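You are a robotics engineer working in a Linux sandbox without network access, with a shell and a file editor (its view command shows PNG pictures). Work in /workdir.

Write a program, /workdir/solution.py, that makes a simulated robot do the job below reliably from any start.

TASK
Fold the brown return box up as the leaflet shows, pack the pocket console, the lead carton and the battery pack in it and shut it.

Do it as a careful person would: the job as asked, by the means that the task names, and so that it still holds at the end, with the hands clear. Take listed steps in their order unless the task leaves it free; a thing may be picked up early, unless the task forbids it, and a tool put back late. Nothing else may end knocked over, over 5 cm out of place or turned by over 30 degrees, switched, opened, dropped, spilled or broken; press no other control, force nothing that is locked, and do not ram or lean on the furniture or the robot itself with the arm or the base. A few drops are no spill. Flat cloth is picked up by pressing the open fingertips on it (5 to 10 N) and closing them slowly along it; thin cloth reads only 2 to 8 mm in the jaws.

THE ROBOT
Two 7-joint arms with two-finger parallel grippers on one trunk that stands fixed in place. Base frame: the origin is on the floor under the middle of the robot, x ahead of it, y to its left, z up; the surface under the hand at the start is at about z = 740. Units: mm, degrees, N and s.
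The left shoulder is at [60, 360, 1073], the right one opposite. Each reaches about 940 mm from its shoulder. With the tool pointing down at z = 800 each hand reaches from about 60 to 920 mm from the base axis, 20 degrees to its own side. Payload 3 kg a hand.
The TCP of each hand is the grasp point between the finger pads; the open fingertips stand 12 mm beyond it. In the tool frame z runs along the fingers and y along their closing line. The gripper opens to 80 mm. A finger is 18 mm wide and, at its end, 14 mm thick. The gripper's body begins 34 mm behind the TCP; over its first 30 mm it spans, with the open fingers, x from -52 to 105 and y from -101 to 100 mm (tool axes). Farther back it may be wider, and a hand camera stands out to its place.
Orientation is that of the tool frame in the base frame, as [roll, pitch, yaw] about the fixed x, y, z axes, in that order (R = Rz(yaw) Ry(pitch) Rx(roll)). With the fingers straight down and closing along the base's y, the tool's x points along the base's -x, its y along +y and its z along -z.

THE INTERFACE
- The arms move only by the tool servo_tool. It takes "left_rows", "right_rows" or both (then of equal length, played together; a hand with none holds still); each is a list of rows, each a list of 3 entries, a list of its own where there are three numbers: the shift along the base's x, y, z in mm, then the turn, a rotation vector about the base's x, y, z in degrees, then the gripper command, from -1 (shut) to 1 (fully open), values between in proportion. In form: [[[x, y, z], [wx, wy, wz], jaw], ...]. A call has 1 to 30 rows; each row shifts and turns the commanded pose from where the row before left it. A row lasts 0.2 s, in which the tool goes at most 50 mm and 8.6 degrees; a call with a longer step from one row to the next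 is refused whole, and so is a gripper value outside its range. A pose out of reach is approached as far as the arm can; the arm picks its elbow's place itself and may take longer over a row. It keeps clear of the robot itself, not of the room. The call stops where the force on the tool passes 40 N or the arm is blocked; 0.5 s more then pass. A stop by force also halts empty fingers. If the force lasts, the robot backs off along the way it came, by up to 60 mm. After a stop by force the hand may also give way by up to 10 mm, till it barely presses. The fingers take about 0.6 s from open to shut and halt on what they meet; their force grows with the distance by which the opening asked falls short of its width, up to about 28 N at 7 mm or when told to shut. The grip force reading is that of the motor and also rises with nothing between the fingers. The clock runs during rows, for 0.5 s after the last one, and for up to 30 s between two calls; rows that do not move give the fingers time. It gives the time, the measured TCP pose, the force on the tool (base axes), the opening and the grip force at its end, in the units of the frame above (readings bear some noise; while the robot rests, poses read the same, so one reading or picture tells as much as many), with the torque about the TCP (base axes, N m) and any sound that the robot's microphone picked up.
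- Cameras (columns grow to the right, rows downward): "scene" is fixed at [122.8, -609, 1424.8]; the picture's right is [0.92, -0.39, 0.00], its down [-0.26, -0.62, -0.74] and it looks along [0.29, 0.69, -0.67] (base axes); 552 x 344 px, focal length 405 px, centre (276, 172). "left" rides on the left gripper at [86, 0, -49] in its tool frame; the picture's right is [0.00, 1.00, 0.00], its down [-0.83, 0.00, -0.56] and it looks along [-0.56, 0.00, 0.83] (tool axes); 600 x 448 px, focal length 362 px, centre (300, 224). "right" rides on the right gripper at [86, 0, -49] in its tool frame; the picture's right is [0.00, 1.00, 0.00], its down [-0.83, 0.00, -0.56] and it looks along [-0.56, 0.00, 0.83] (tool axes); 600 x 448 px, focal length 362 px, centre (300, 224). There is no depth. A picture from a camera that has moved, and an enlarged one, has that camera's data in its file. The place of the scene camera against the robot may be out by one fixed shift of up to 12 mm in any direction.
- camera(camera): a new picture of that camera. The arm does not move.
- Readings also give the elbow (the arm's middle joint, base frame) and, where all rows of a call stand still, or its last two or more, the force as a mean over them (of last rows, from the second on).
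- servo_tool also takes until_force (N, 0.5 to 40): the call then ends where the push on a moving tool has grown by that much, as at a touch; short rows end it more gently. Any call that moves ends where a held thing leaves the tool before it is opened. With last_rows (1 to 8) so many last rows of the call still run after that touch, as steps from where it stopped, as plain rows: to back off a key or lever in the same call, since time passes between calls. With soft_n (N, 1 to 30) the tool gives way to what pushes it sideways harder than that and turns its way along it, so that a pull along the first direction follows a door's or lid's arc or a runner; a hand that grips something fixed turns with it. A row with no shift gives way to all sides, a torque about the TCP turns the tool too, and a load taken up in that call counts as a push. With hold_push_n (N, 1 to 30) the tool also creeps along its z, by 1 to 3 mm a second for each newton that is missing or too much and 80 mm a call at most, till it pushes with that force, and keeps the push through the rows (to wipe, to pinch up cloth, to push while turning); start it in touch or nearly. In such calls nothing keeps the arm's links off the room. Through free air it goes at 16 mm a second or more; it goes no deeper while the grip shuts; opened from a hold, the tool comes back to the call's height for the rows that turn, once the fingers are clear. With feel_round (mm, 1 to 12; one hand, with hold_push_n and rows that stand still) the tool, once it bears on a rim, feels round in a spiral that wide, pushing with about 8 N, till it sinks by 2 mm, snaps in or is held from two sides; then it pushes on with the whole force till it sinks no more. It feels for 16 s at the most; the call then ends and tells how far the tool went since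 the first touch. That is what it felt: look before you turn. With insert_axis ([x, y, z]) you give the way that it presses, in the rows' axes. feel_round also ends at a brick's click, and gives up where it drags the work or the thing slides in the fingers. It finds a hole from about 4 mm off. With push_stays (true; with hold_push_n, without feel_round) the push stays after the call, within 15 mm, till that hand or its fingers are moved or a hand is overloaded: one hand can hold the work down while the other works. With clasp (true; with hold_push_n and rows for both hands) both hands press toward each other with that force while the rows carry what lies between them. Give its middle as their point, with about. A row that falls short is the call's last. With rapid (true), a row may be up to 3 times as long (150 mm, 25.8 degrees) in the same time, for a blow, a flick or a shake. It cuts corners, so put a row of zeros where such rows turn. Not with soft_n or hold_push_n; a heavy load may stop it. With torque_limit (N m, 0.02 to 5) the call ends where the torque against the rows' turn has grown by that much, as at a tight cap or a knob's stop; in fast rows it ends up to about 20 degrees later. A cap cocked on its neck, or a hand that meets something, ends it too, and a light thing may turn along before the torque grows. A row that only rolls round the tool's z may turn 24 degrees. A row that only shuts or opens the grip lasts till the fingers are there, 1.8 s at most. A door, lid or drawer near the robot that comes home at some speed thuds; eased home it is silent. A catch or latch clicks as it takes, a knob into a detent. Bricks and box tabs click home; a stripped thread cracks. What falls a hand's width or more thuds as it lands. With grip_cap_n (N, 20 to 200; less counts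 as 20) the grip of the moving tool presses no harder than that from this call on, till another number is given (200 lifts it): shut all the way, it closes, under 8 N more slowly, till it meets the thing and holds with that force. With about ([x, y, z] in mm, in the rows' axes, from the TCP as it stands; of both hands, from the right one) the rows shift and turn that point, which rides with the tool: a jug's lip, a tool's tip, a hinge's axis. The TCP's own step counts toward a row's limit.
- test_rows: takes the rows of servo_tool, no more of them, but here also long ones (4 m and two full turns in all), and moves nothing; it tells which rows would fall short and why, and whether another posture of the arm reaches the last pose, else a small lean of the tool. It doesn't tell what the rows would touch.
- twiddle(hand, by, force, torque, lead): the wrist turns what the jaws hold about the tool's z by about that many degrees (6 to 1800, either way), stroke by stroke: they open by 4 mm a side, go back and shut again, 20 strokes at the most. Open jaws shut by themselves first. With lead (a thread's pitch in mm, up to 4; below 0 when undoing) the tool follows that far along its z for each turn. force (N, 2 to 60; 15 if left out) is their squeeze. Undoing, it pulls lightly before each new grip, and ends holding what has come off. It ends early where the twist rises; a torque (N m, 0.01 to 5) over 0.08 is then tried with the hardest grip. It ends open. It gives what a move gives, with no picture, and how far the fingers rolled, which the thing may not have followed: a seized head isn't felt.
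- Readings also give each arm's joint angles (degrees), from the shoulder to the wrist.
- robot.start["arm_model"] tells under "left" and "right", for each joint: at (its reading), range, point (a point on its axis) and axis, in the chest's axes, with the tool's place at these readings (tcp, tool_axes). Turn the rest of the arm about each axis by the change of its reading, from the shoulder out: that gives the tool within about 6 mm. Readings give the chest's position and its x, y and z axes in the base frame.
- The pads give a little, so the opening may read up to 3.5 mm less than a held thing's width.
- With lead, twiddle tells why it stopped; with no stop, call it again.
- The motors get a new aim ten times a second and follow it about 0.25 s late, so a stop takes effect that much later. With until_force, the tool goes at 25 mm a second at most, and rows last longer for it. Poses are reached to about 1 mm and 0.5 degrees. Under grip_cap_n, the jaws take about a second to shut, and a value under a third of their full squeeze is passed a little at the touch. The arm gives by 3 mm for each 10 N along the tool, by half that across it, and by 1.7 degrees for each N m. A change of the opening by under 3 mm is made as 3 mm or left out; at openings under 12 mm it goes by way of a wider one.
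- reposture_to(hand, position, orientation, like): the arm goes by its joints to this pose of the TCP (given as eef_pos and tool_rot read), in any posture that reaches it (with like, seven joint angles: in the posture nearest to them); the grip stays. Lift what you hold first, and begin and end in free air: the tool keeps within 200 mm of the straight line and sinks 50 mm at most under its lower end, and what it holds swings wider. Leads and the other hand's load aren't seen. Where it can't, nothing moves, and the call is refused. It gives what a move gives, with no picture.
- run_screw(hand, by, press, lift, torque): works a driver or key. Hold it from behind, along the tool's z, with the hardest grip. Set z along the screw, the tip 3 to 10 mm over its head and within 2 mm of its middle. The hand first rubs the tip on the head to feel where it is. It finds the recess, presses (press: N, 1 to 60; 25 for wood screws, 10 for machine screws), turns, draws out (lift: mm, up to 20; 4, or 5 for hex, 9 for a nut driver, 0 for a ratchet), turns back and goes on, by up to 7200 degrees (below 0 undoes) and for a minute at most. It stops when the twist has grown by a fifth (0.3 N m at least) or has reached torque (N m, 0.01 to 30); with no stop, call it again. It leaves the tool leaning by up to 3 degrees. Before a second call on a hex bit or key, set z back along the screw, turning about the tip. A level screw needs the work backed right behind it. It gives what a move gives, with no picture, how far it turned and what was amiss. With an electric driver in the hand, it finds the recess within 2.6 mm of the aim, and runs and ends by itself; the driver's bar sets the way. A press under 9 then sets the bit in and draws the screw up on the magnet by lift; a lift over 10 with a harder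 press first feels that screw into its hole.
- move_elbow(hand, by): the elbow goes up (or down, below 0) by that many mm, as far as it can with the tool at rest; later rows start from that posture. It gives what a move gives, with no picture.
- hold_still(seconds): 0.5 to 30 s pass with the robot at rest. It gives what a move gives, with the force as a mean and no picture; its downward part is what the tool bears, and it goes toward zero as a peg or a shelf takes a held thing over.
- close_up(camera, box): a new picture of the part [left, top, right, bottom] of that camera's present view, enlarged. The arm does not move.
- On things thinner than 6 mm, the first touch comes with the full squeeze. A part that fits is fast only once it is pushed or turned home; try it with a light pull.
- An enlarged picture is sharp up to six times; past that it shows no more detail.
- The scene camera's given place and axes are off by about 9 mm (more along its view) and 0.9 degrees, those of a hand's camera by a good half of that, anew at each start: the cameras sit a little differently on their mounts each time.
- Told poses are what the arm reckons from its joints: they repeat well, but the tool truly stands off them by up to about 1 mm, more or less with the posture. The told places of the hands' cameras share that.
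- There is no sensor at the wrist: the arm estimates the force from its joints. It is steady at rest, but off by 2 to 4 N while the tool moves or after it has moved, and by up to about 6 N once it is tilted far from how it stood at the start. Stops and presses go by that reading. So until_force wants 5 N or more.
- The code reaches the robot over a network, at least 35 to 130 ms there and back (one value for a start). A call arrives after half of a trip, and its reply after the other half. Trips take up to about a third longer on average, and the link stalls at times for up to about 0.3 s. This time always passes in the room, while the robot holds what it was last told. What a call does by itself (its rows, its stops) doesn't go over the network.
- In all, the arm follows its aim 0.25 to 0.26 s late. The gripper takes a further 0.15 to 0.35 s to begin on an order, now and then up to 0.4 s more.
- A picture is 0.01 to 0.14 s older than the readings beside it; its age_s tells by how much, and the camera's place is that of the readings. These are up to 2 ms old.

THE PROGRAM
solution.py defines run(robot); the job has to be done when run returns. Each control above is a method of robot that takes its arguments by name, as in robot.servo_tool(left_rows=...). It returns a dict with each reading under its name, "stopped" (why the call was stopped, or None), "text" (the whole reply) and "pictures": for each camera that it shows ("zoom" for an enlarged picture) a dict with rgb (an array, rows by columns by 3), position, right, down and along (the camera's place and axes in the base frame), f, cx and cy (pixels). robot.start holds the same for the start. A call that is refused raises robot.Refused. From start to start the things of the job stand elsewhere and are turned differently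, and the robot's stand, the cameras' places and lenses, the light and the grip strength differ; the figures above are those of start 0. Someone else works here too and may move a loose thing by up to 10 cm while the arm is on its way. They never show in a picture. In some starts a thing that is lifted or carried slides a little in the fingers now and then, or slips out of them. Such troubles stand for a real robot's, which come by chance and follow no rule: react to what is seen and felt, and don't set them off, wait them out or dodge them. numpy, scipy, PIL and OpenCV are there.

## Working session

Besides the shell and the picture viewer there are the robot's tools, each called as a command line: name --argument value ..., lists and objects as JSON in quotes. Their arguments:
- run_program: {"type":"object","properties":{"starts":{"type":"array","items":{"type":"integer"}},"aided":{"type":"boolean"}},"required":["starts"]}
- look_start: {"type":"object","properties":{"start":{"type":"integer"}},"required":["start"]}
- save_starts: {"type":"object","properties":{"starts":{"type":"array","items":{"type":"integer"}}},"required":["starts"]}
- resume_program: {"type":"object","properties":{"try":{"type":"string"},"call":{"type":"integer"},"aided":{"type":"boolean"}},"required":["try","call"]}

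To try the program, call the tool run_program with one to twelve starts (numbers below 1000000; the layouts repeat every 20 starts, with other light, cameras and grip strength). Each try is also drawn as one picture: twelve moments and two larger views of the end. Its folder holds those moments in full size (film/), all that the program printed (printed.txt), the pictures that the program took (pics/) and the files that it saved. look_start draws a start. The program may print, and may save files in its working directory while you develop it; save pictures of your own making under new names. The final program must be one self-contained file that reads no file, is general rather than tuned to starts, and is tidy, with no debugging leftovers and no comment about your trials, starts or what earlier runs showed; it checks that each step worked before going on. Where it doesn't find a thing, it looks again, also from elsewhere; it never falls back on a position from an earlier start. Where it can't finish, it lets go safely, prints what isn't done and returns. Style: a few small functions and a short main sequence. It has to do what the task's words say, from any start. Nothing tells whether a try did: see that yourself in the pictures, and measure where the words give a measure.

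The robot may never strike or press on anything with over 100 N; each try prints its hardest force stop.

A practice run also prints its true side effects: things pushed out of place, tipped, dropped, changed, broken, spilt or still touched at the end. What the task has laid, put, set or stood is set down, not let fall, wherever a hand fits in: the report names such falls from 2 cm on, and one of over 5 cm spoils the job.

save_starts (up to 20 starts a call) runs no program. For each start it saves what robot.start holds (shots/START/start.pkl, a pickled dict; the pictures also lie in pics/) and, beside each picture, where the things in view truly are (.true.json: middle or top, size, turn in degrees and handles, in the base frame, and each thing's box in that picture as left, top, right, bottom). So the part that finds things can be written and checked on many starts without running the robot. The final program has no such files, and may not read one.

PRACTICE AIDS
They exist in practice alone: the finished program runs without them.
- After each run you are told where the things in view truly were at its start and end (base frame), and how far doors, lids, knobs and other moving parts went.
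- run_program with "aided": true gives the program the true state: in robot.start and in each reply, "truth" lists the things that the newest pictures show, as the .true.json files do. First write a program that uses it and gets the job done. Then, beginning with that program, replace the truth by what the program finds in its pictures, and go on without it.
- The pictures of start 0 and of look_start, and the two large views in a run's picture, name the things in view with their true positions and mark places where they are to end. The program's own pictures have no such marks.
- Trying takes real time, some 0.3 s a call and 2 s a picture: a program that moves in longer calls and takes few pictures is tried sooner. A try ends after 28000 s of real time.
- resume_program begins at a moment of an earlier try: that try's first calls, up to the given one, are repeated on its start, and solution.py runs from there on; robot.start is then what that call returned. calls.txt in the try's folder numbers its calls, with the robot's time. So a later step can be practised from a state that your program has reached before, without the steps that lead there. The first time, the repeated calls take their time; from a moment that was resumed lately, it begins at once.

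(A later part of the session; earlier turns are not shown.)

```bash
cd /workdir; cat src/c_seeing.py src/d_job.py
```

```text
# ---------------------------------------------------------------- seeing

# log(R / G) and log(B / G), less those of the green mat
TINTS = {"mat": (0, 0), "grey": (.24, .12), "card": (.44, -.16), "board": (.01, .3), "purple": (.38, .8),
         "orange": (.83, -.62), "teal": (-.45, .14), "yellow": (.42, -.8), "red": (1, -.05)}
CELL = 3.0
GRID = np.stack(np.meshgrid(np.arange(60, 1020, CELL), np.arange(-720, 960, CELL)), -1)


def sample(image, pixels):
    x, y = np.moveaxis(pixels.astype("f4"), -1, 0)
    return cv2.remap(image.astype("f4"), np.atleast_2d(x), np.atleast_2d(y), cv2.INTER_LINEAR)


def painted(shape, outlines):
    mask = np.zeros(shape, "u1")
    for outline in outlines:
        hull = cv2.convexHull(np.clip(outline, -5e3, 5e3).reshape(-1, 2).astype("f4"))
        cv2.fillConvexPoly(mask, np.round(hull * 8).astype("i4"), 1, shift=3)
    return mask


class Shot:
    """A picture of a hand's camera. Its mount (turn and shift against the told place) is shared."""

    def __init__(self, picture, mount):
        self.picture, self.mount = picture, mount
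        self.axes = np.array([picture[key] for key in ("right", "down", "along")]).T
        rgb = cv2.GaussianBlur(picture["rgb"].astype("f4"), (0, 0), .8) + 4
        self.light, self.tint = rgb.max(-1), np.log(rgb[..., [0, 2]] / rgb[..., 1:2])

    def greens(self):
        return self.tint[(self.tint.sum(-1) < -.22) & (self.light > 35)]

    def sort_tints(self, mat):
        self.tint -= mat
        self.kind = np.argmin([((self.tint - np.float32(tint)) ** 2).sum(-1) for tint in TINTS.values()], 0)
        shade = (self.shows("orange", "yellow") > 0) & (self.light < .75 * np.median(self.light))
        self.kind[shade] = list(TINTS).index("card")
        self.kind[self.light < 22] = -1

    def shows(self, *kinds):
        return np.isin(self.kind, [list(TINTS).index(kind) for kind in kinds]).astype("f4")

    def pixels(self, points):
        seen = ((points - self.picture["position"]) @ self.axes - self.mount[3:]) @ turn(self.mount[:3])
        centre = np.array([self.picture["cx"], self.picture["cy"]]) - .5
        return self.picture["f"] * seen[..., :2] / np.maximum(seen[..., 2:], 20) + centre

    def from_above(self, image, height=0):
        return sample(image, self.pixels(np.dstack([GRID, np.full(GRID.shape[:2], TABLE + height)])))

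    def silhouette(self, solids):
        return painted(self.light.shape, map(self.pixels, solids))

    def rim(self, solids):
        """Points along the outline of the solids: their weights on the corners, pixels and normals."""
        corners = self.pixels(np.concatenate([solid.reshape(-1, 3) for solid in solids]))
        weights, normals, first = [], [], 0
        for solid in solids:
            own = corners[first:first + solid.size // 3].astype("f4")
            hull = first + cv2.convexHull(own, returnPoints=False)[:, 0]
            first += len(own)
            for a, b in zip(hull, np.roll(hull, -1)):
                along = corners[b] - corners[a]
                length = np.linalg.norm(along)
                for t in np.arange(3, min(length, 1500) - 2, 5) / max(length, 1):
                    weights.append(np.bincount([a, b], [1 - t, t], len(corners)))
                    normals.append([along[1] / length, -along[0] / length])
        weights, normals = np.reshape(weights, (-1, len(corners))), np.reshape(normals, (-1, 2))
        pixels = self.pixels(weights @ np.concatenate([solid.reshape(-1, 3) for solid in solids]))
        keep = ((pixels > 6) & (pixels < np.array(self.light.shape[::-1]) - 7)).all(1)
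        if keep.any():
            keep &= sample(self.silhouette(solids), pixels[:, None] + normals[:, None] * [[2.5], [5]]).max(1) < .3
        return weights[keep], pixels[keep], normals[keep]

    def edges(self, solids, look, span):
        """The edges found within span pixels of that outline: weights, pixels and normals."""
        weights, pixels, normals = self.rim(solids)
        if not len(pixels):
            return weights, pixels, normals
        steps = np.arange(-span - 3, span + 3.1, .5)
        lines = pixels[:, None] + normals[:, None] * steps[:, None]
        level, inside, outside = (sample(image, lines) for image in look)
        drop = (level[:, 4:-8] - level[:, 8:-4]) * (inside[:, :-12] > .6) * (outside[:, 12:] > .6)
        best = np.argmax(drop * np.exp(-(steps[6:-6] / span) ** 2 / 2), 1)
        near = np.maximum(drop - drop[np.arange(len(best)), best, None] / 2, 0) * (abs(np.arange(drop.shape[1]) - best[:, None]) < 6)
        found = near.max(1) > .07
        offsets = near[found] @ steps[6:-6] / near[found].sum(1)
        return weights[found], pixels[found] + normals[found] * offsets[:, None], normals[found]


def view(target, heading=180, tilt=10, distance=370, gap=0):
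    """The pose in which the hand's camera looks at a target, tilted from straight down."""
    R = tool(heading, 34 - tilt)
    return put(np.array(target) - distance * R @ [-.56, 0, .83], R, gap, (86, 0, -49))


def table_map(shots, *kinds, height=0):
    return np.max([shot.from_above(shot.shows(*kinds), height) for shot in shots], 0)


def card_look(shot):
    """A level that drops at the edge of card, what counts as inside and what as outside."""
    card = shot.shows("card")
    return shot.tint[..., 0] - .6 * shot.tint[..., 1], card, shot.shows("mat", "board") * ~ndimage.binary_fill_holes(card)


def mismatch(mask, look):
    """Counts a silhouette's pixels, those that show bare table, and those of its card that lie outside it."""
    _, card, outside = look
    labels, _ = ndimage.label(ndimage.binary_opening(card, iterations=2))
    joined = np.isin(labels, labels[(mask > 0) & (labels > 0)])
    return mask.sum(), (mask * outside).sum(), (joined & ~ndimage.binary_dilation(mask, iterations=5)).sum()


def settle(shots, looks, solids_of, states, ranges):
    """Coarse fit: takes the likeliest state and tries each entry over its range for the best silhouette."""
    gains = [inside - outside for _, inside, outside in looks]

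    def cover(trial):
        solids = solids_of(trial)
        return sum(float((shot.silhouette(solids) * gain).sum()) for shot, gain in zip(shots, gains))

    state = max(states, key=cover)
    for scale in (1, .25):
        for key, reach in ranges.items():
            values = state[key] + np.linspace(-1, 1, 9 if key in PLACE else 21) * reach * scale
            trials = [dict(state, **{key: value}) for value in (values if key in PLACE else np.unique(values.clip(0, 115)))]
            state = max(trials, key=lambda trial: cover(trial) - 30 * abs(trial[key] - state[key]) / reach)
    return state


def fit(shots, looks, solids_of, state, ranges, mounts=()):
    """Fine fit of the state, and of the camera mounts if given, to the edges in the shots."""
    keys = list(ranges)
    start = np.concatenate([[state[key] for key in keys], *(0 * mount for mount in mounts)])
    slack = np.concatenate([list(ranges.values()), *([.3, .3, .3, 2, 2, 2] for _ in mounts)])
    values = np.concatenate([start[:len(keys)], *mounts])
    limit = slack * np.where(np.arange(len(slack)) < len(keys), 1, 20)

    def solids_at(values):
        for mount, part in zip(mounts, values[len(keys):].reshape(-1, 6)):
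            mount[:] = part
        return solids_of(dict(state, **dict(zip(keys, values))))

    def misses(values):
        corners = np.concatenate([solid.reshape(-1, 3) for solid in solids_at(values)])
        return np.concatenate([((shot.pixels(weights @ corners) - pixels) * normals).sum(1)
                               for shot, (weights, pixels, normals) in zip(shots, edges)] + [(values - start) / slack])

    for span in (14, 7, 4, 3):
        edges = [shot.edges(solids_at(values), look, span) for shot, look in zip(shots, looks)]
        values = optimize.least_squares(misses, values, loss="cauchy", f_scale=span / 5, x_scale=slack, max_nfev=8,
                                        bounds=(start - limit, start + limit)).x
    support = np.sum(abs(misses(values)[:-len(values)]) < 1.5)
    return dict(state, **dict(zip(keys, values))), support


def best_match(gain, solids_of, yaws):
    """The place where the solids' footprint gathers most of a map of gains, and its mean gain."""
    results = []
    for yaw in yaws:
        outlines = [solid[..., :2] / CELL for solid in solids_of(dict(x=0, y=0, yaw=yaw))]
        radius = int(max(abs(outline).max() for outline in outlines)) + 2
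        template = painted((2 * radius + 1,) * 2, [outline + radius for outline in outlines]).astype("f4")
        scores = cv2.filter2D(gain, -1, template, borderType=cv2.BORDER_CONSTANT)
        cell = np.unravel_index(scores.argmax(), scores.shape)
        results.append((scores[cell] / template.sum(), *GRID[cell], yaw))
    score, *place = max(results)
    return dict(zip(PLACE, place)), score


# ---------------------------------------------------------------- knowing where things are

class Job:
    """The robot and what it knows: its cameras' mounts, the box's state and the room on the table."""

    def __init__(self, robot):
        self.robot, self.arms = robot, Arms(robot)
        self.mounts, self.mats = {hand: np.zeros(6) for hand in HANDS}, {}
        self.box, self.room = {}, {}

    def shoot(self, hand):
        shot = Shot(self.robot.camera(camera=hand)["pictures"][hand], self.mounts[hand])
        shot.sort_tints(self.mats.setdefault(hand, np.median(shot.greens(), 0)))
        return shot

    def shoot_from(self, **poses):
        self.arms.travel(height=240 if "back" in self.box else 130, **poses)
        for hand in poses:
            self.arms.untwist(hand)
        return [self.shoot(hand) for hand in poses]

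    def search(self, shots):
        gain = table_map(shots, "card") - 2 * table_map(shots, "mat", "board")
        self.box, score = best_match(gain, box_solids, range(-180, 180, 4))
        return score

    def measure(self, shots, creases=(), shapes=({},), mounts=()):
        """Fits the box's place and these creases to the shots. False if it doesn't explain them."""
        looks, place = [card_look(shot) for shot in shots], dict(x=14, y=14, yaw=5)
        states = [{**dict.fromkeys(creases, 0), **self.box, **shape} for shape in shapes]
        self.box = settle(shots, looks, box_solids, states, {**place, **dict.fromkeys(creases, 100)})
        self.box, support = fit(shots, looks, box_solids, self.box, {**place, **dict.fromkeys(creases, 20)}, mounts)
        solids = box_solids(self.box)
        area, bare, spare = np.sum([mismatch(shot.silhouette(solids), look) for shot, look in zip(shots, looks)], 0)
        return support > 60 and bare < .05 * area and spare < .12 * area

    def look(self, *creases, v=70, shapes=({},)):
        """Measures the box from above and from the front, and searches for it if it has moved. Gives the shots."""
        def guesses(offsets):
            return [{**known, **shape, **dict(zip(PLACE, self.arms.place + offset))} for shape in shapes for offset in offsets]

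        known, astray = self.box, np.mgrid[-120:121:30, -120:121:30, -30:31:15].reshape(3, -1).T
        for aside in (0, 0, 90, -90):
            with recovering(self):
                shots = self.shoot_from(left=view((0, v + aside, 0)), right=view((0, v + aside - 70, 0), 264, 45))
                found = self.measure(shots, creases, guesses([0])) or self.measure(shots, creases, guesses(astray))
                moved = np.linalg.norm(place_of(self.box)[:2] - self.arms.place[:2])
                self.arms.place = place_of(self.box)
                if found and moved < 15:
                    return shots
        raise Trouble("the box is not seen clearly")

    def survey(self):
        """Finds the flat blank, calibrates the cameras on it and maps the table."""
        shots = []
        for lean, x, y in ((28, 450, 210), (0, 500, 210), (28, 600, 330)):
            shots += self.shoot_from(**{hand: Pose(np.array([x, SIDE[hand] * y, 330]), tool(180, lean), 0)
                                        for hand in HANDS})
            if len(shots) > 2 and self.search(shots) > .6:
                break
        else:
            raise Trouble("the flat box is not found")
        self.measure(shots)
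        self.arms.place = np.array([*to_base(place_of(self.box), (0, 40, 0))[:2], 0])
        aside = Pose(np.array([-40, -400, 330]), tool(), 0)
        self.arms.travel(right=aside)
        for target, heading, tilt in (((0, -30, 0), 115, 25), ((0, 10, 0), 235, 20), ((0, 290, 0), 265, 42)):
            shots += self.shoot_from(left=view(target, heading, tilt))
        shots += self.shoot_from(left=view((0, 40, 0)), right=view((0, -40, 0), 250, 45))
        if not self.measure(shots, mounts=list(self.mounts.values())):
            raise Trouble("the flat box does not match the leaflet's")
        self.arms.place = place_of(self.box)
        self.map_room(shots)

    def map_room(self, shots):
        """Signed distances to the table's near edge, to the order board and to tall things."""
        def largest(mask):
            labels, _ = ndimage.label(ndimage.binary_opening(mask, iterations=2))
            return labels == np.bincount(labels[labels > 0], minlength=2)[1:].argmax() + 1

        def distance(mask):
            return CELL * (ndimage.distance_transform_edt(~mask) - ndimage.distance_transform_edt(mask))

        mat = table_map(shots, "mat") > .5
        blank = painted(mat.shape, [(solid[..., :2] - GRID[0, 0]) / CELL for solid in box_solids(self.box)]) > 0
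        free = largest(mat | ndimage.binary_dilation(blank, iterations=3))
        near_mat = ndimage.binary_fill_holes(ndimage.binary_dilation(free, iterations=8))
        blue = largest((table_map(shots, "board", height=8) > .5) & near_mat)
        board = painted(mat.shape, [np.argwhere(blue)[:, ::-1]] if blue.any() else []) > 0
        rows = (free & mat).sum(1) > 40
        edge = np.percentile(GRID[0, (free & mat)[rows].argmax(1), 0], 25) - CELL / 2
        self.room = {"edge": GRID[..., 0] - edge, "board": distance(board),
                     "tall": distance(~free & ~ndimage.binary_dilation(board, iterations=5) & (GRID[..., 0] > edge + 150))}

    def room_at(self, kind, points):
        return sample(self.room[kind], (np.asarray(points)[..., :2] - GRID[0, 0]) / CELL)


# ---------------------------------------------------------------- making room to work

LEANING = {"left": tool(-90, 30), "right": tool(90, 30)}
OUTWARD = tool(-90, -10)

# What each stage needs, in the box frame: points on the table, a fingertip's place that is either
# clear on it or clear off it, points off the board, points clear of tall things, poses in reach, and
# the turn that suits the wrists.
FRONT_RIM = [(-150, 0), (-150, -130), (-92, -186), (-46, -186), (0, -186), (46, -186), (92, -186), (150, -130), (150, 0)]
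TRAY_NEEDS = dict(
    edge=[(-100, -76), (-100, 76), (-55, -170), (-55, 210)], finger=(-160, -30), board=FRONT_RIM + [(-28, -228), (0, -228)],
    tall=[(210, -150), (210, -75), (210, 0), (210, 75), (210, 150), (140, 250), (80, 315), (60, 430)],
    left=[((-120, 115, 38), tool()), ((120, 0, 12), tool()), ((0, 200, 12), LEANING["left"])],
    right=[((105, -85, 38), tool()), ((-15, -60, 60), tool()), ((-15, -215, 12), tool())], yaw=-5)
LID_NEEDS = dict(
    edge=[(-100, -76), (-100, 76), (-75, 270), (-50, 335)], finger=(-148, 200),
    board=[(-105, -88), (-35, -88), (35, -88), (105, -88), (-105, 0), (105, 0)],
    tall=[(160, -80), (160, 30), (200, 110), (200, 215), (200, 320), (40, 430), (40, 560)],
    left=[((-45, 326, 12), tool()), ((-20, 90, 200), tool()), ((130, 215, 12), tool())],
    right=[((52, 182, 17), LEANING["right"]), ((-72, 200, 30), OUTWARD), ((45, 28, 100), tool()),
           ((10, -125, 60), tool(90, 70))], yaw=3)


def margins(job, needs, places):
    """By how many mm each place (x, y, yaw) meets the tightest of the needs."""
    def turned(vectors):
        u, v = np.asarray(vectors, float).reshape(-1, 2).T
        cos, sin = unit(places[:, 2:])
        return np.dstack([u * cos - v * sin, u * sin + v * cos])

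    def room(kind, points):
        return job.room_at(kind, places[:, None, :2] + turned(points))

    parts = [room(kind, needs[kind]).min(1) for kind in ("edge", "board", "tall")]
    parts.append(abs(room("edge", needs["finger"])[:, 0]) - 8)
    for hand in HANDS:
        for point, R in needs[hand]:
            wrist = point - WRIST * R[:, 2]
            arm = np.insert(places[:, :2] + turned(wrist[:2])[:, 0], 2, TABLE + wrist[2], 1) - job.arms.shoulders[hand]
            along = (arm * np.insert(turned(R[:2, 2])[:, 0], 2, R[2, 2], 1)).sum(1)
            stretch = np.hypot(np.sqrt((arm ** 2).sum(1) - along ** 2) - 88, along)
            parts += [700 - stretch, stretch - 235]
    return np.min(parts, 0)


def make_room(job, needs, slide, slack=4):
    """Slides the box to where a stage can be done, unless it lies well enough."""
    places = np.mgrid[380:660:6, -40:300:6, -15:13:3].reshape(3, -1).T.astype(float)

    def merit(places):
        way = np.linalg.norm(places[:, :2] - job.arms.place[:2], axis=1)
        return np.minimum(margins(job, needs, places), 16) - .6 * abs(places[:, 2] - needs["yaw"]) - .03 * way

    for _ in range(3):
        merits = merit(places)
        if merit(job.arms.place[None])[0] > merits.max() - slack:
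            return
        with recovering(job):
            slide(job, np.linspace(job.arms.place, places[merits.argmax()], 9))
            job.arms.place = places[merits.argmax()]
        job.look()


def slide_blank(job, way):
    """Moves the flat blank along a way of places, under the fingertips of both hands."""
    for bow in range(0, 81, 20):
        bent = way + np.outer(np.sin(np.linspace(0, np.pi, len(way))), (0, bow, 0))
        if job.room_at("board", [to_base(place, np.insert(FRONT_RIM, 2, 0, 1)) for place in bent[1:-1]]).min() > 6:
            way = bent
            break
    spots, paths = {"left": (25, 190, -1), "right": (0, -70, -1)}, {}
    for hand, spot in spots.items():
        R = tool(180 - way[0][2], 0, 15 * SIDE[hand])
        paths[hand] = [put(to_frame(way[0], to_base(place, spot)), R, 0, (0, 14 * SIDE[hand], 12)) for place in way]
    job.arms.travel(**{hand: shifted(path[0], (0, 0, 12)) for hand, path in paths.items()})
    job.arms.move(mm=3, **{hand: path[:1] for hand, path in paths.items()})
    job.arms.move(mm=10, **paths)


def slide_tray(job, way):
    """Moves the tray along a way of places, by its front wall."""
    grip = Pose(np.array([0, -73, 42]), tool(), 40)
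    job.arms.travel(right=grip)
    job.arms.grip("right", 0)
    job.arms.go("right", *(Pose(to_frame(way[0], to_base(place, grip.p)), tool(180 + place[2] - way[0][2]), 0)
                           for place in way), mm=12, deg=3)
    job.arms.grip("right", 40)


def pin(job, hand, u, v, R, gap=70, top=3, force=18):
    """Presses the card down with the fingertips."""
    lowest = (-9 * np.sign(R[2, 0].round(2)), 0, 12)
    job.arms.travel(height=top + 90, **{hand: put((u, v, top + 5), R, gap, lowest)})
    job.arms.press(hand, put((u, v, top), R, gap, lowest), force)
```

```bash
cd /workdir; cat src/e_folding.py
```

```text
# ---------------------------------------------------------------- folding

class Finger:
    """Poses of a hand that pushes a panel up about its crease, which lies at `at` and faces `out`."""

    def __init__(self, hand, at, out, length, R, part, gap=0, lowest=-5):
        self.hand, self.length, self.R, self.part, self.gap, self.lowest = hand, length, R, part, gap, lowest
        self.at, self.out = np.array([*at, 0]), np.array([*unit(out), 0])

    def pose(self, reach, height):
        return put(self.at + self.out * reach + [0, 0, max(height, self.lowest)], self.R, self.gap, self.part)

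    def arc(self, angles, inset):
        radius = self.length - inset
        return [self.pose(radius * cos + 1.5 * sin, 1.5 + radius * sin - 1.5 * cos) for cos, sin in map(unit, angles)]


def touch_down(arms, finger, height):
    """Brings the fingertip down to the table, gently, a little way off the panel's edge."""
    arms.go(finger.hand, finger.pose(finger.length + 8, height + 5), mm=15)
    arms.go(finger.hand, finger.pose(finger.length + 7, height), mm=1.2)


def catch_edge(arms, finger, sink):
    """Pushes a fingertip along the table against a flat panel's edge; gives how far it had to aim."""
    hand, length = finger.hand, finger.length
    arms.travel(height=80, **{hand: finger.pose(length + 8, 15)})
    touch_down(arms, finger, .5 - sink)
    arms.go(hand, finger.pose(length + 4, .5 - sink), mm=2)
    idle = arms.force(hand) @ finger.out
    for inset in range(5, 14, 2):
        arms.go(hand, finger.pose(length - inset, -sink), mm=3)
        if arms.force(hand) @ finger.out - idle > 7:
            break
    return inset


def pry_up(arms, finger, sink):
    """Lifts a flat panel by friction on its edge, then again from below, so that it stays ajar."""
    inset = catch_edge(arms, finger, sink)
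    arms.go(finger.hand, *finger.arc(range(5, 41, 5), inset), mm=2.5)
    arms.go(finger.hand, finger.pose(finger.length + 8, 27), mm=10)
    touch_down(arms, finger, 1.5)
    arms.go(finger.hand, *finger.arc(range(2, 73, 10), 10), mm=5)
    arms.go(finger.hand, finger.pose(finger.length + 8, 42), mm=12)


def overbend(arms, finger, peak, seconds):
    """Folds a panel that is ajar far past upright and holds it there, against its spring."""
    arms.travel(height=80, **{finger.hand: finger.pose(finger.length + 11, 15)})
    touch_down(arms, finger, 3)
    arms.go(finger.hand, *finger.arc(range(5, 136, 10), 9), mm=8)
    arms.go(finger.hand, *finger.arc([peak], 9), mm=2)
    arms.wait(seconds)
    arms.go(finger.hand, *finger.arc(range(140, 69, -10), 9), finger.pose(30, 100), mm=12)


class Pair:
    """The two side walls or the two lid wings: the left hand works the far one, the right the near."""

    def __init__(self, kind, crease, length, spots, pins, far_tip, good):
        self.crease, self.length, self.spots, self.pins, self.good = crease, length, spots, pins, good
        self.names = {"left": "far " + kind, "right": "near " + kind}
        far, near = ((crease, spots["left"]), 0, length), ((-crease, spots["right"]), 180, length)
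        self.prying = {"left": Finger("left", *far, turn([0, 2.5, 0]) @ LEANING["left"], (-9, -40, 12), 80),
                       "right": Finger("right", *near, OUTWARD, (9, -14, 12))}
        self.bending = {"left": Finger("left", *far, *far_tip), "right": self.prying["right"]}

    def pinch(self, job, hand):
        spot = (SIDE[hand] * self.crease, self.spots[hand] + 10 * SIDE[hand], self.length - 11)
        grip = Pose(np.array(spot), tool(-90, 20 * (hand == "left")), 56)
        job.arms.travel(height=88, **{hand: grip})
        if job.arms.grip(hand, 0) < 1:
            raise Trouble(f"the {self.names[hand]} is not in the jaws")
        job.arms.go(hand, shifted(grip, (0, 0, -5), 0), mm=3)

    def release(self, job, hand):
        job.arms.go(hand, shifted(job.arms.aimed(hand), (0, 0, 5)), mm=3)
        job.arms.grip(hand, 40)

    def stand_up(self, job, seconds):
        """Pries both panels up and overbends them till they stay upright. The other hand holds the box."""
        (low, high), peaks = self.good, dict.fromkeys(HANDS, 160)
        for attempt in range(9):
            angles = {hand: job.box.get(name, 0) for hand, name in self.names.items()}
            if all(low <= angle <= high for angle in angles.values()):
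                return
            flat = [hand for hand in ("right", "left") if angles[hand] < 11]
            short = [hand for hand in HANDS if angles[hand] < low]
            hand = (flat + short + [max(angles, key=angles.get)])[0]
            other, finger = OTHER[hand], (self.prying if flat else self.bending)[hand]
            with recovering(job):
                if hand == "left":
                    job.arms.travel(left=finger.pose(self.length + 8, 90))
                if angles[other] > 60:
                    self.pinch(job, other)
                else:
                    pin(job, other, *self.pins[other])
                if flat:
                    pry_up(job.arms, finger, .5 + .3 * max(attempt - 1, 0))
                elif short:
                    peaks[hand] += np.clip(low + 2 - angles[hand], 3, 8) * (angles[hand] > 60)
                    overbend(job.arms, finger, peaks[hand], seconds)
                else:
                    self.pinch(job, hand)
                    self.release(job, hand)
                if angles[other] > 60:
                    self.release(job, other)
            job.look(*self.names.values(), v=self.spots["left"] / 2 + 60)
        raise Trouble("the panels do not stay upright")


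def fold_sides(job):
    pins = {"left": (0, 20, LEANING["left"]), "right": (-55, -45, OUTWARD)}
    far_tip = tool(180, 20), (9, 0, 12), 20, 7.5
    Pair("side", 96.5, 51.5, {"left": 20, "right": -30}, pins, far_tip, good=(85, 92)).stand_up(job, 8)


def fold_ear(job, hand, name):
    """Takes an ear from above, twists it far inward and leaves it square to its side wall."""
    side, end = (1 if "far" in name else -1), (1 if "back" in name else -1)
    cos, sin = unit(job.box[name.split()[0] + " side"])
    up, inward = np.array([side * cos, 0, sin]), np.array([-side * sin, 0, cos])

    def at(angle, gap=0):
        along = np.array([0, end * unit(angle)[0], 0]) + unit(angle)[1] * inward
        ahead = -along if name == "near back ear" else along
        R = np.column_stack([ahead, np.cross(-up, ahead), -up])
        return Pose(np.array([side * 96.5, end * 73, 1.5]) + 36.5 * up + 45 * along, R, gap)

    start = max(job.box.get(name, 0), 15)
    job.arms.travel(height=90, **{hand: at(start, 80)})
    if job.arms.grip(hand, 0) < 1:
        job.arms.grip(hand, 80)
        raise Trouble(f"the {name} is not in the jaws")
    job.arms.go(hand, *map(at, np.linspace(start, 145, 10)))
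    job.arms.wait(4)
    job.arms.go(hand, *map(at, np.linspace(145, 86, 5)))
    job.arms.grip(hand, 24)
    job.box[name] = 84


def fold_ears(job):
    for hand, end, sides, spot in (("left", "back", ("far", "near"), (0, -155, tool(-90), 60)),
                                   ("right", "front", ("near", "far"), (0, 200, LEANING["left"]))):
        names = [f"{side} {end} ear" for side in sides]
        for attempt in range(4):
            open_ears = [name for name in names if job.box.get(name, 0) < 50]
            if not open_ears:
                break
            with recovering(job):
                pin(job, OTHER[hand], *spot, force=12)
                for name in open_ears:
                    fold_ear(job, hand, name)
            job.look("near side", "far side", *names)
            job.box.update({name: min(job.box[name], 86) for name in names})
        else:
            raise Trouble(f"the {end} ears are not folded in")


STRIP = ("front", "top", "inner")
STRIP_FINGER = Finger("right", (-41, -76.5), -90, 109.5, tool(180, 4), (-9, 14, 12))


def behind_strip(angle, radius, roll=0, gap=0):
    """The back of the inner fingertip at an angle and radius about the front crease."""
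    cos, sin = unit(angle)
    return put((-41, -76.5 - radius * cos, radius * sin), tool(180, 4, -roll), gap, (-9, gap / 2 + 14, 12))


def pry_strip(arms, sink):
    """Lifts the end of the strip that makes the front wall, so that it stays ajar."""
    radius = STRIP_FINGER.length - catch_edge(arms, STRIP_FINGER, sink)
    arms.go("right", *(behind_strip(angle, radius - less) for angle, less in (
        (5, 0), (10, 1), (15, 2), (20, 3), (30, 8), (36, 14), (40, 20))), mm=3.5)
    arms.wait(2)
    arms.go("right", STRIP_FINGER.pose(115, 50), mm=12)


def roll_strip(arms, curled):
    """Rolls the strip up and over the ears, till it hangs between the jaws."""
    def pad(v, z, roll, gap):
        return put((-50, v, z), tool(180, 0, -roll), gap, (0, -gap / 2, 12))

    if curled:
        arms.travel(right=pad(-132, 26, 38, 80))
        arms.go("right", pad(-80, 34, 35, 60), mm=5)
    else:
        arms.travel(right=STRIP_FINGER.pose(117, 15))
        touch_down(arms, STRIP_FINGER, 3)
        arms.go("right", *(behind_strip(*stage) for stage in (
            (2, 100), (10, 97), (20, 94), (30, 90, 5, 12), (40, 88, 12, 24), (55, 86, 20, 36), (70, 84, 25, 42),
            (85, 83, 28, 50), (100, 83, 30, 56), (120, 83, 33, 56))), mm=6, deg=3)
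    arms.go("right", pad(-79, 40, 33, 40), pad(-79, 45, 35, 26), mm=4)
    arms.go("right", pad(-79, 27, 35, 26), mm=3)
    arms.wait(4)
    if arms.joints("right")[4] > 55:  # a straight wrist, turned so far, would flip over as the hand rights itself
        arms.lift_elbow("right", slack=0)
    arms.go("right", pad(-78, 30, 24, 36), pad(-78, 28, 8, 34), pad(-78, 20, 0, 34), mm=4, deg=3)
    arms.go("right", pad(-78, 20, 0, 22), mm=3)


def astride(height, gap, roll=0):
    """The right hand with its fingers on both sides of the front wall."""
    return Pose(np.array([-50, -73, height]), tool(180, 0, roll), gap)


def hover(arms):
    arms.go("right", astride(26, 20), mm=3)
    arms.trim(right=astride(26, 20))


def press_and_rock(arms, gap, then, rolls):
    """Bears on the wall with the palm, changes the grip and rocks the hand."""
    arms.press("right", astride(22, gap), 24, mm=1.5)
    arms.grip("right", then)
    arms.go("right", *(astride(arms.aimed("right").p[2], then, roll) for roll in rolls * 3), mm=1.5, deg=2)
    arms.grip("right", 20)
    hover(arms)


def seat_tabs(arms):
    """Closes the doubled wall lightly, works its tabs into their slots till they click and presses them home."""
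    hover(arms)
    for gap in (7, 6, 7.5, 5):
        for height in (32, 35, 38):
            if arms.grip("right", gap) > 12:  # the tabs have caught on the floor
                arms.go("right", astride(height, gap), mm=1.5)
        if not 6 < arms.opening("right") < 14:
            raise Trouble("the front wall is not doubled over")
        press_and_rock(arms, gap, 0, (13, -2))
        if arms.heard.count("click") >= 2:
            break
    press_and_rock(arms, 20, 20, (6, -4))
    arms.go("right", astride(30, 40), mm=4)


def fold_front_wall(job):
    shapes = [dict(zip(STRIP, angles)) for angles in ((0, 0, 0), (3, 20, 8), (52, 55, 60), (90, 88, 92))]
    job.arms.heard = ""
    for attempt in range(6):
        angles = [job.box.get(name, 0) for name in STRIP]
        with recovering(job):
            pin(job, "left", 0, 66, tool(-90, 45), gap=28)
            if sum(angles) < 12:
                pry_strip(job.arms, .5 + .3 * attempt)
            else:
                roll_strip(job.arms, curled=angles[0] > 30)
                job.arms.go("left", shifted(job.arms.aimed("left"), (0, 0, 14)), mm=5)
                seat_tabs(job.arms)
        seated = job.arms.heard.count("click") >= 2
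        job.look(*STRIP[:1 if seated else 3], shapes=shapes[3:] if seated else shapes)
        if seated and job.box["front"] > 82:
            return
    raise Trouble("the front wall's tabs have not clicked home")


def fold_flap(job):
    def finger(roll=0):
        return Finger("left", (-26, 270.5), 90, 44, tool(180, 13, roll), (-9, -14, 12))

    for attempt in range(5):
        with recovering(job):
            pin(job, "right", 52, 182, LEANING["right"])
            if job.box.get("flap", 0) < 11:
                pry_up(job.arms, finger(), .5 + .3 * attempt)
            job.arms.travel(height=0, left=finger().pose(54, 60))
            touch_down(job.arms, finger(), 3)
            job.arms.go("left", *(finger(np.clip((angle - 55) / 2, 0, 20)).arc([angle], 7)[0] for angle in range(5, 116, 10)), mm=6)
            job.arms.go("left", finger(20).pose(40, 50), finger(20).pose(60, 120), mm=15)
        job.look("flap", v=200)
        if job.box["flap"] > 35:
            return
    raise Trouble("the lid's flap does not stay up")


def fold_wings(job):
    pins = {"left": (50, 232, tool(-90, 20), 30), "right": (-45, 180, tool(90, 40), 50)}
    far_tip = turn([0, 2.5, 0]) @ LEANING["left"], (-9, -32, 12), 64
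    Pair("wing", 91.5, 44, {"left": 222, "right": 187}, pins, far_tip, good=(84, 97)).stand_up(job, 6)


def along_lid(back, lid, distance=143):
    """The place (v, z) in the lid's card at a distance from its crease, for these two crease angles."""
    return np.array([76.5, 1.5]) + 51 * unit(back) + distance * unit(back + lid)


def fold_back_wall(job):
    """Swings lid and back wall upright by the flap, and lets them sink back to leave the box open."""
    def pinch(back, lid, roll, gap=0):
        return Pose(np.array([-20, *along_lid(back, lid) + 30 * unit(90 - roll)]), tool(180, 0, roll), gap)

    arms = job.arms
    for attempt in range(3):
        with recovering(job):
            back, lid = job.box.get("back", 0), job.box.get("lid", 0)
            astride = pinch(back, lid, 90 - back - lid - job.box["flap"], 28)._replace(R=tool(180, 0, 20 - back))
            arms.travel(height=150, right=put((-55, -51, 130), tool(100, 45), 80))
            pin(job, "right", -55, -51, tool(62, 45), gap=80, top=54)
            arms.travel(height=astride.p[2] + 90, left=shifted(astride, (0, 12, 30)))
            arms.go("left", astride, pinch(back, lid, 22 - back)._replace(gap=28), mm=10)
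            if arms.grip("left", 0) < 1:
                raise Trouble("the flap is not in the jaws")
            swing = [pinch(angle, min(angle / 4, 8), max(22 - .55 * angle, -12)) for angle in np.linspace(back + 5, 85, 12)]
            arms.go("left", *swing[:-2], mm=10, deg=4)
            with suppress(Trouble):
                arms.go("left", *swing[-2:], mm=10, deg=4)
            arms.wait(5)
            arms.go("left", *(pinch(angle, 4, max(22 - .6 * angle, -12)) for angle in (70, 60, 50)), mm=15, deg=5)
            arms.grip("left", 40)
            arms.go("left", shifted(arms.aimed("left"), (0, 0, 60)))
            job.box.update(back=30, lid=18, flap=40)
        job.look("back", "lid", "flap", v=170)
        if job.box["back"] > 15 and job.box["back"] + job.box["lid"] > 30:
            return
    raise Trouble("the back wall is not creased")
```

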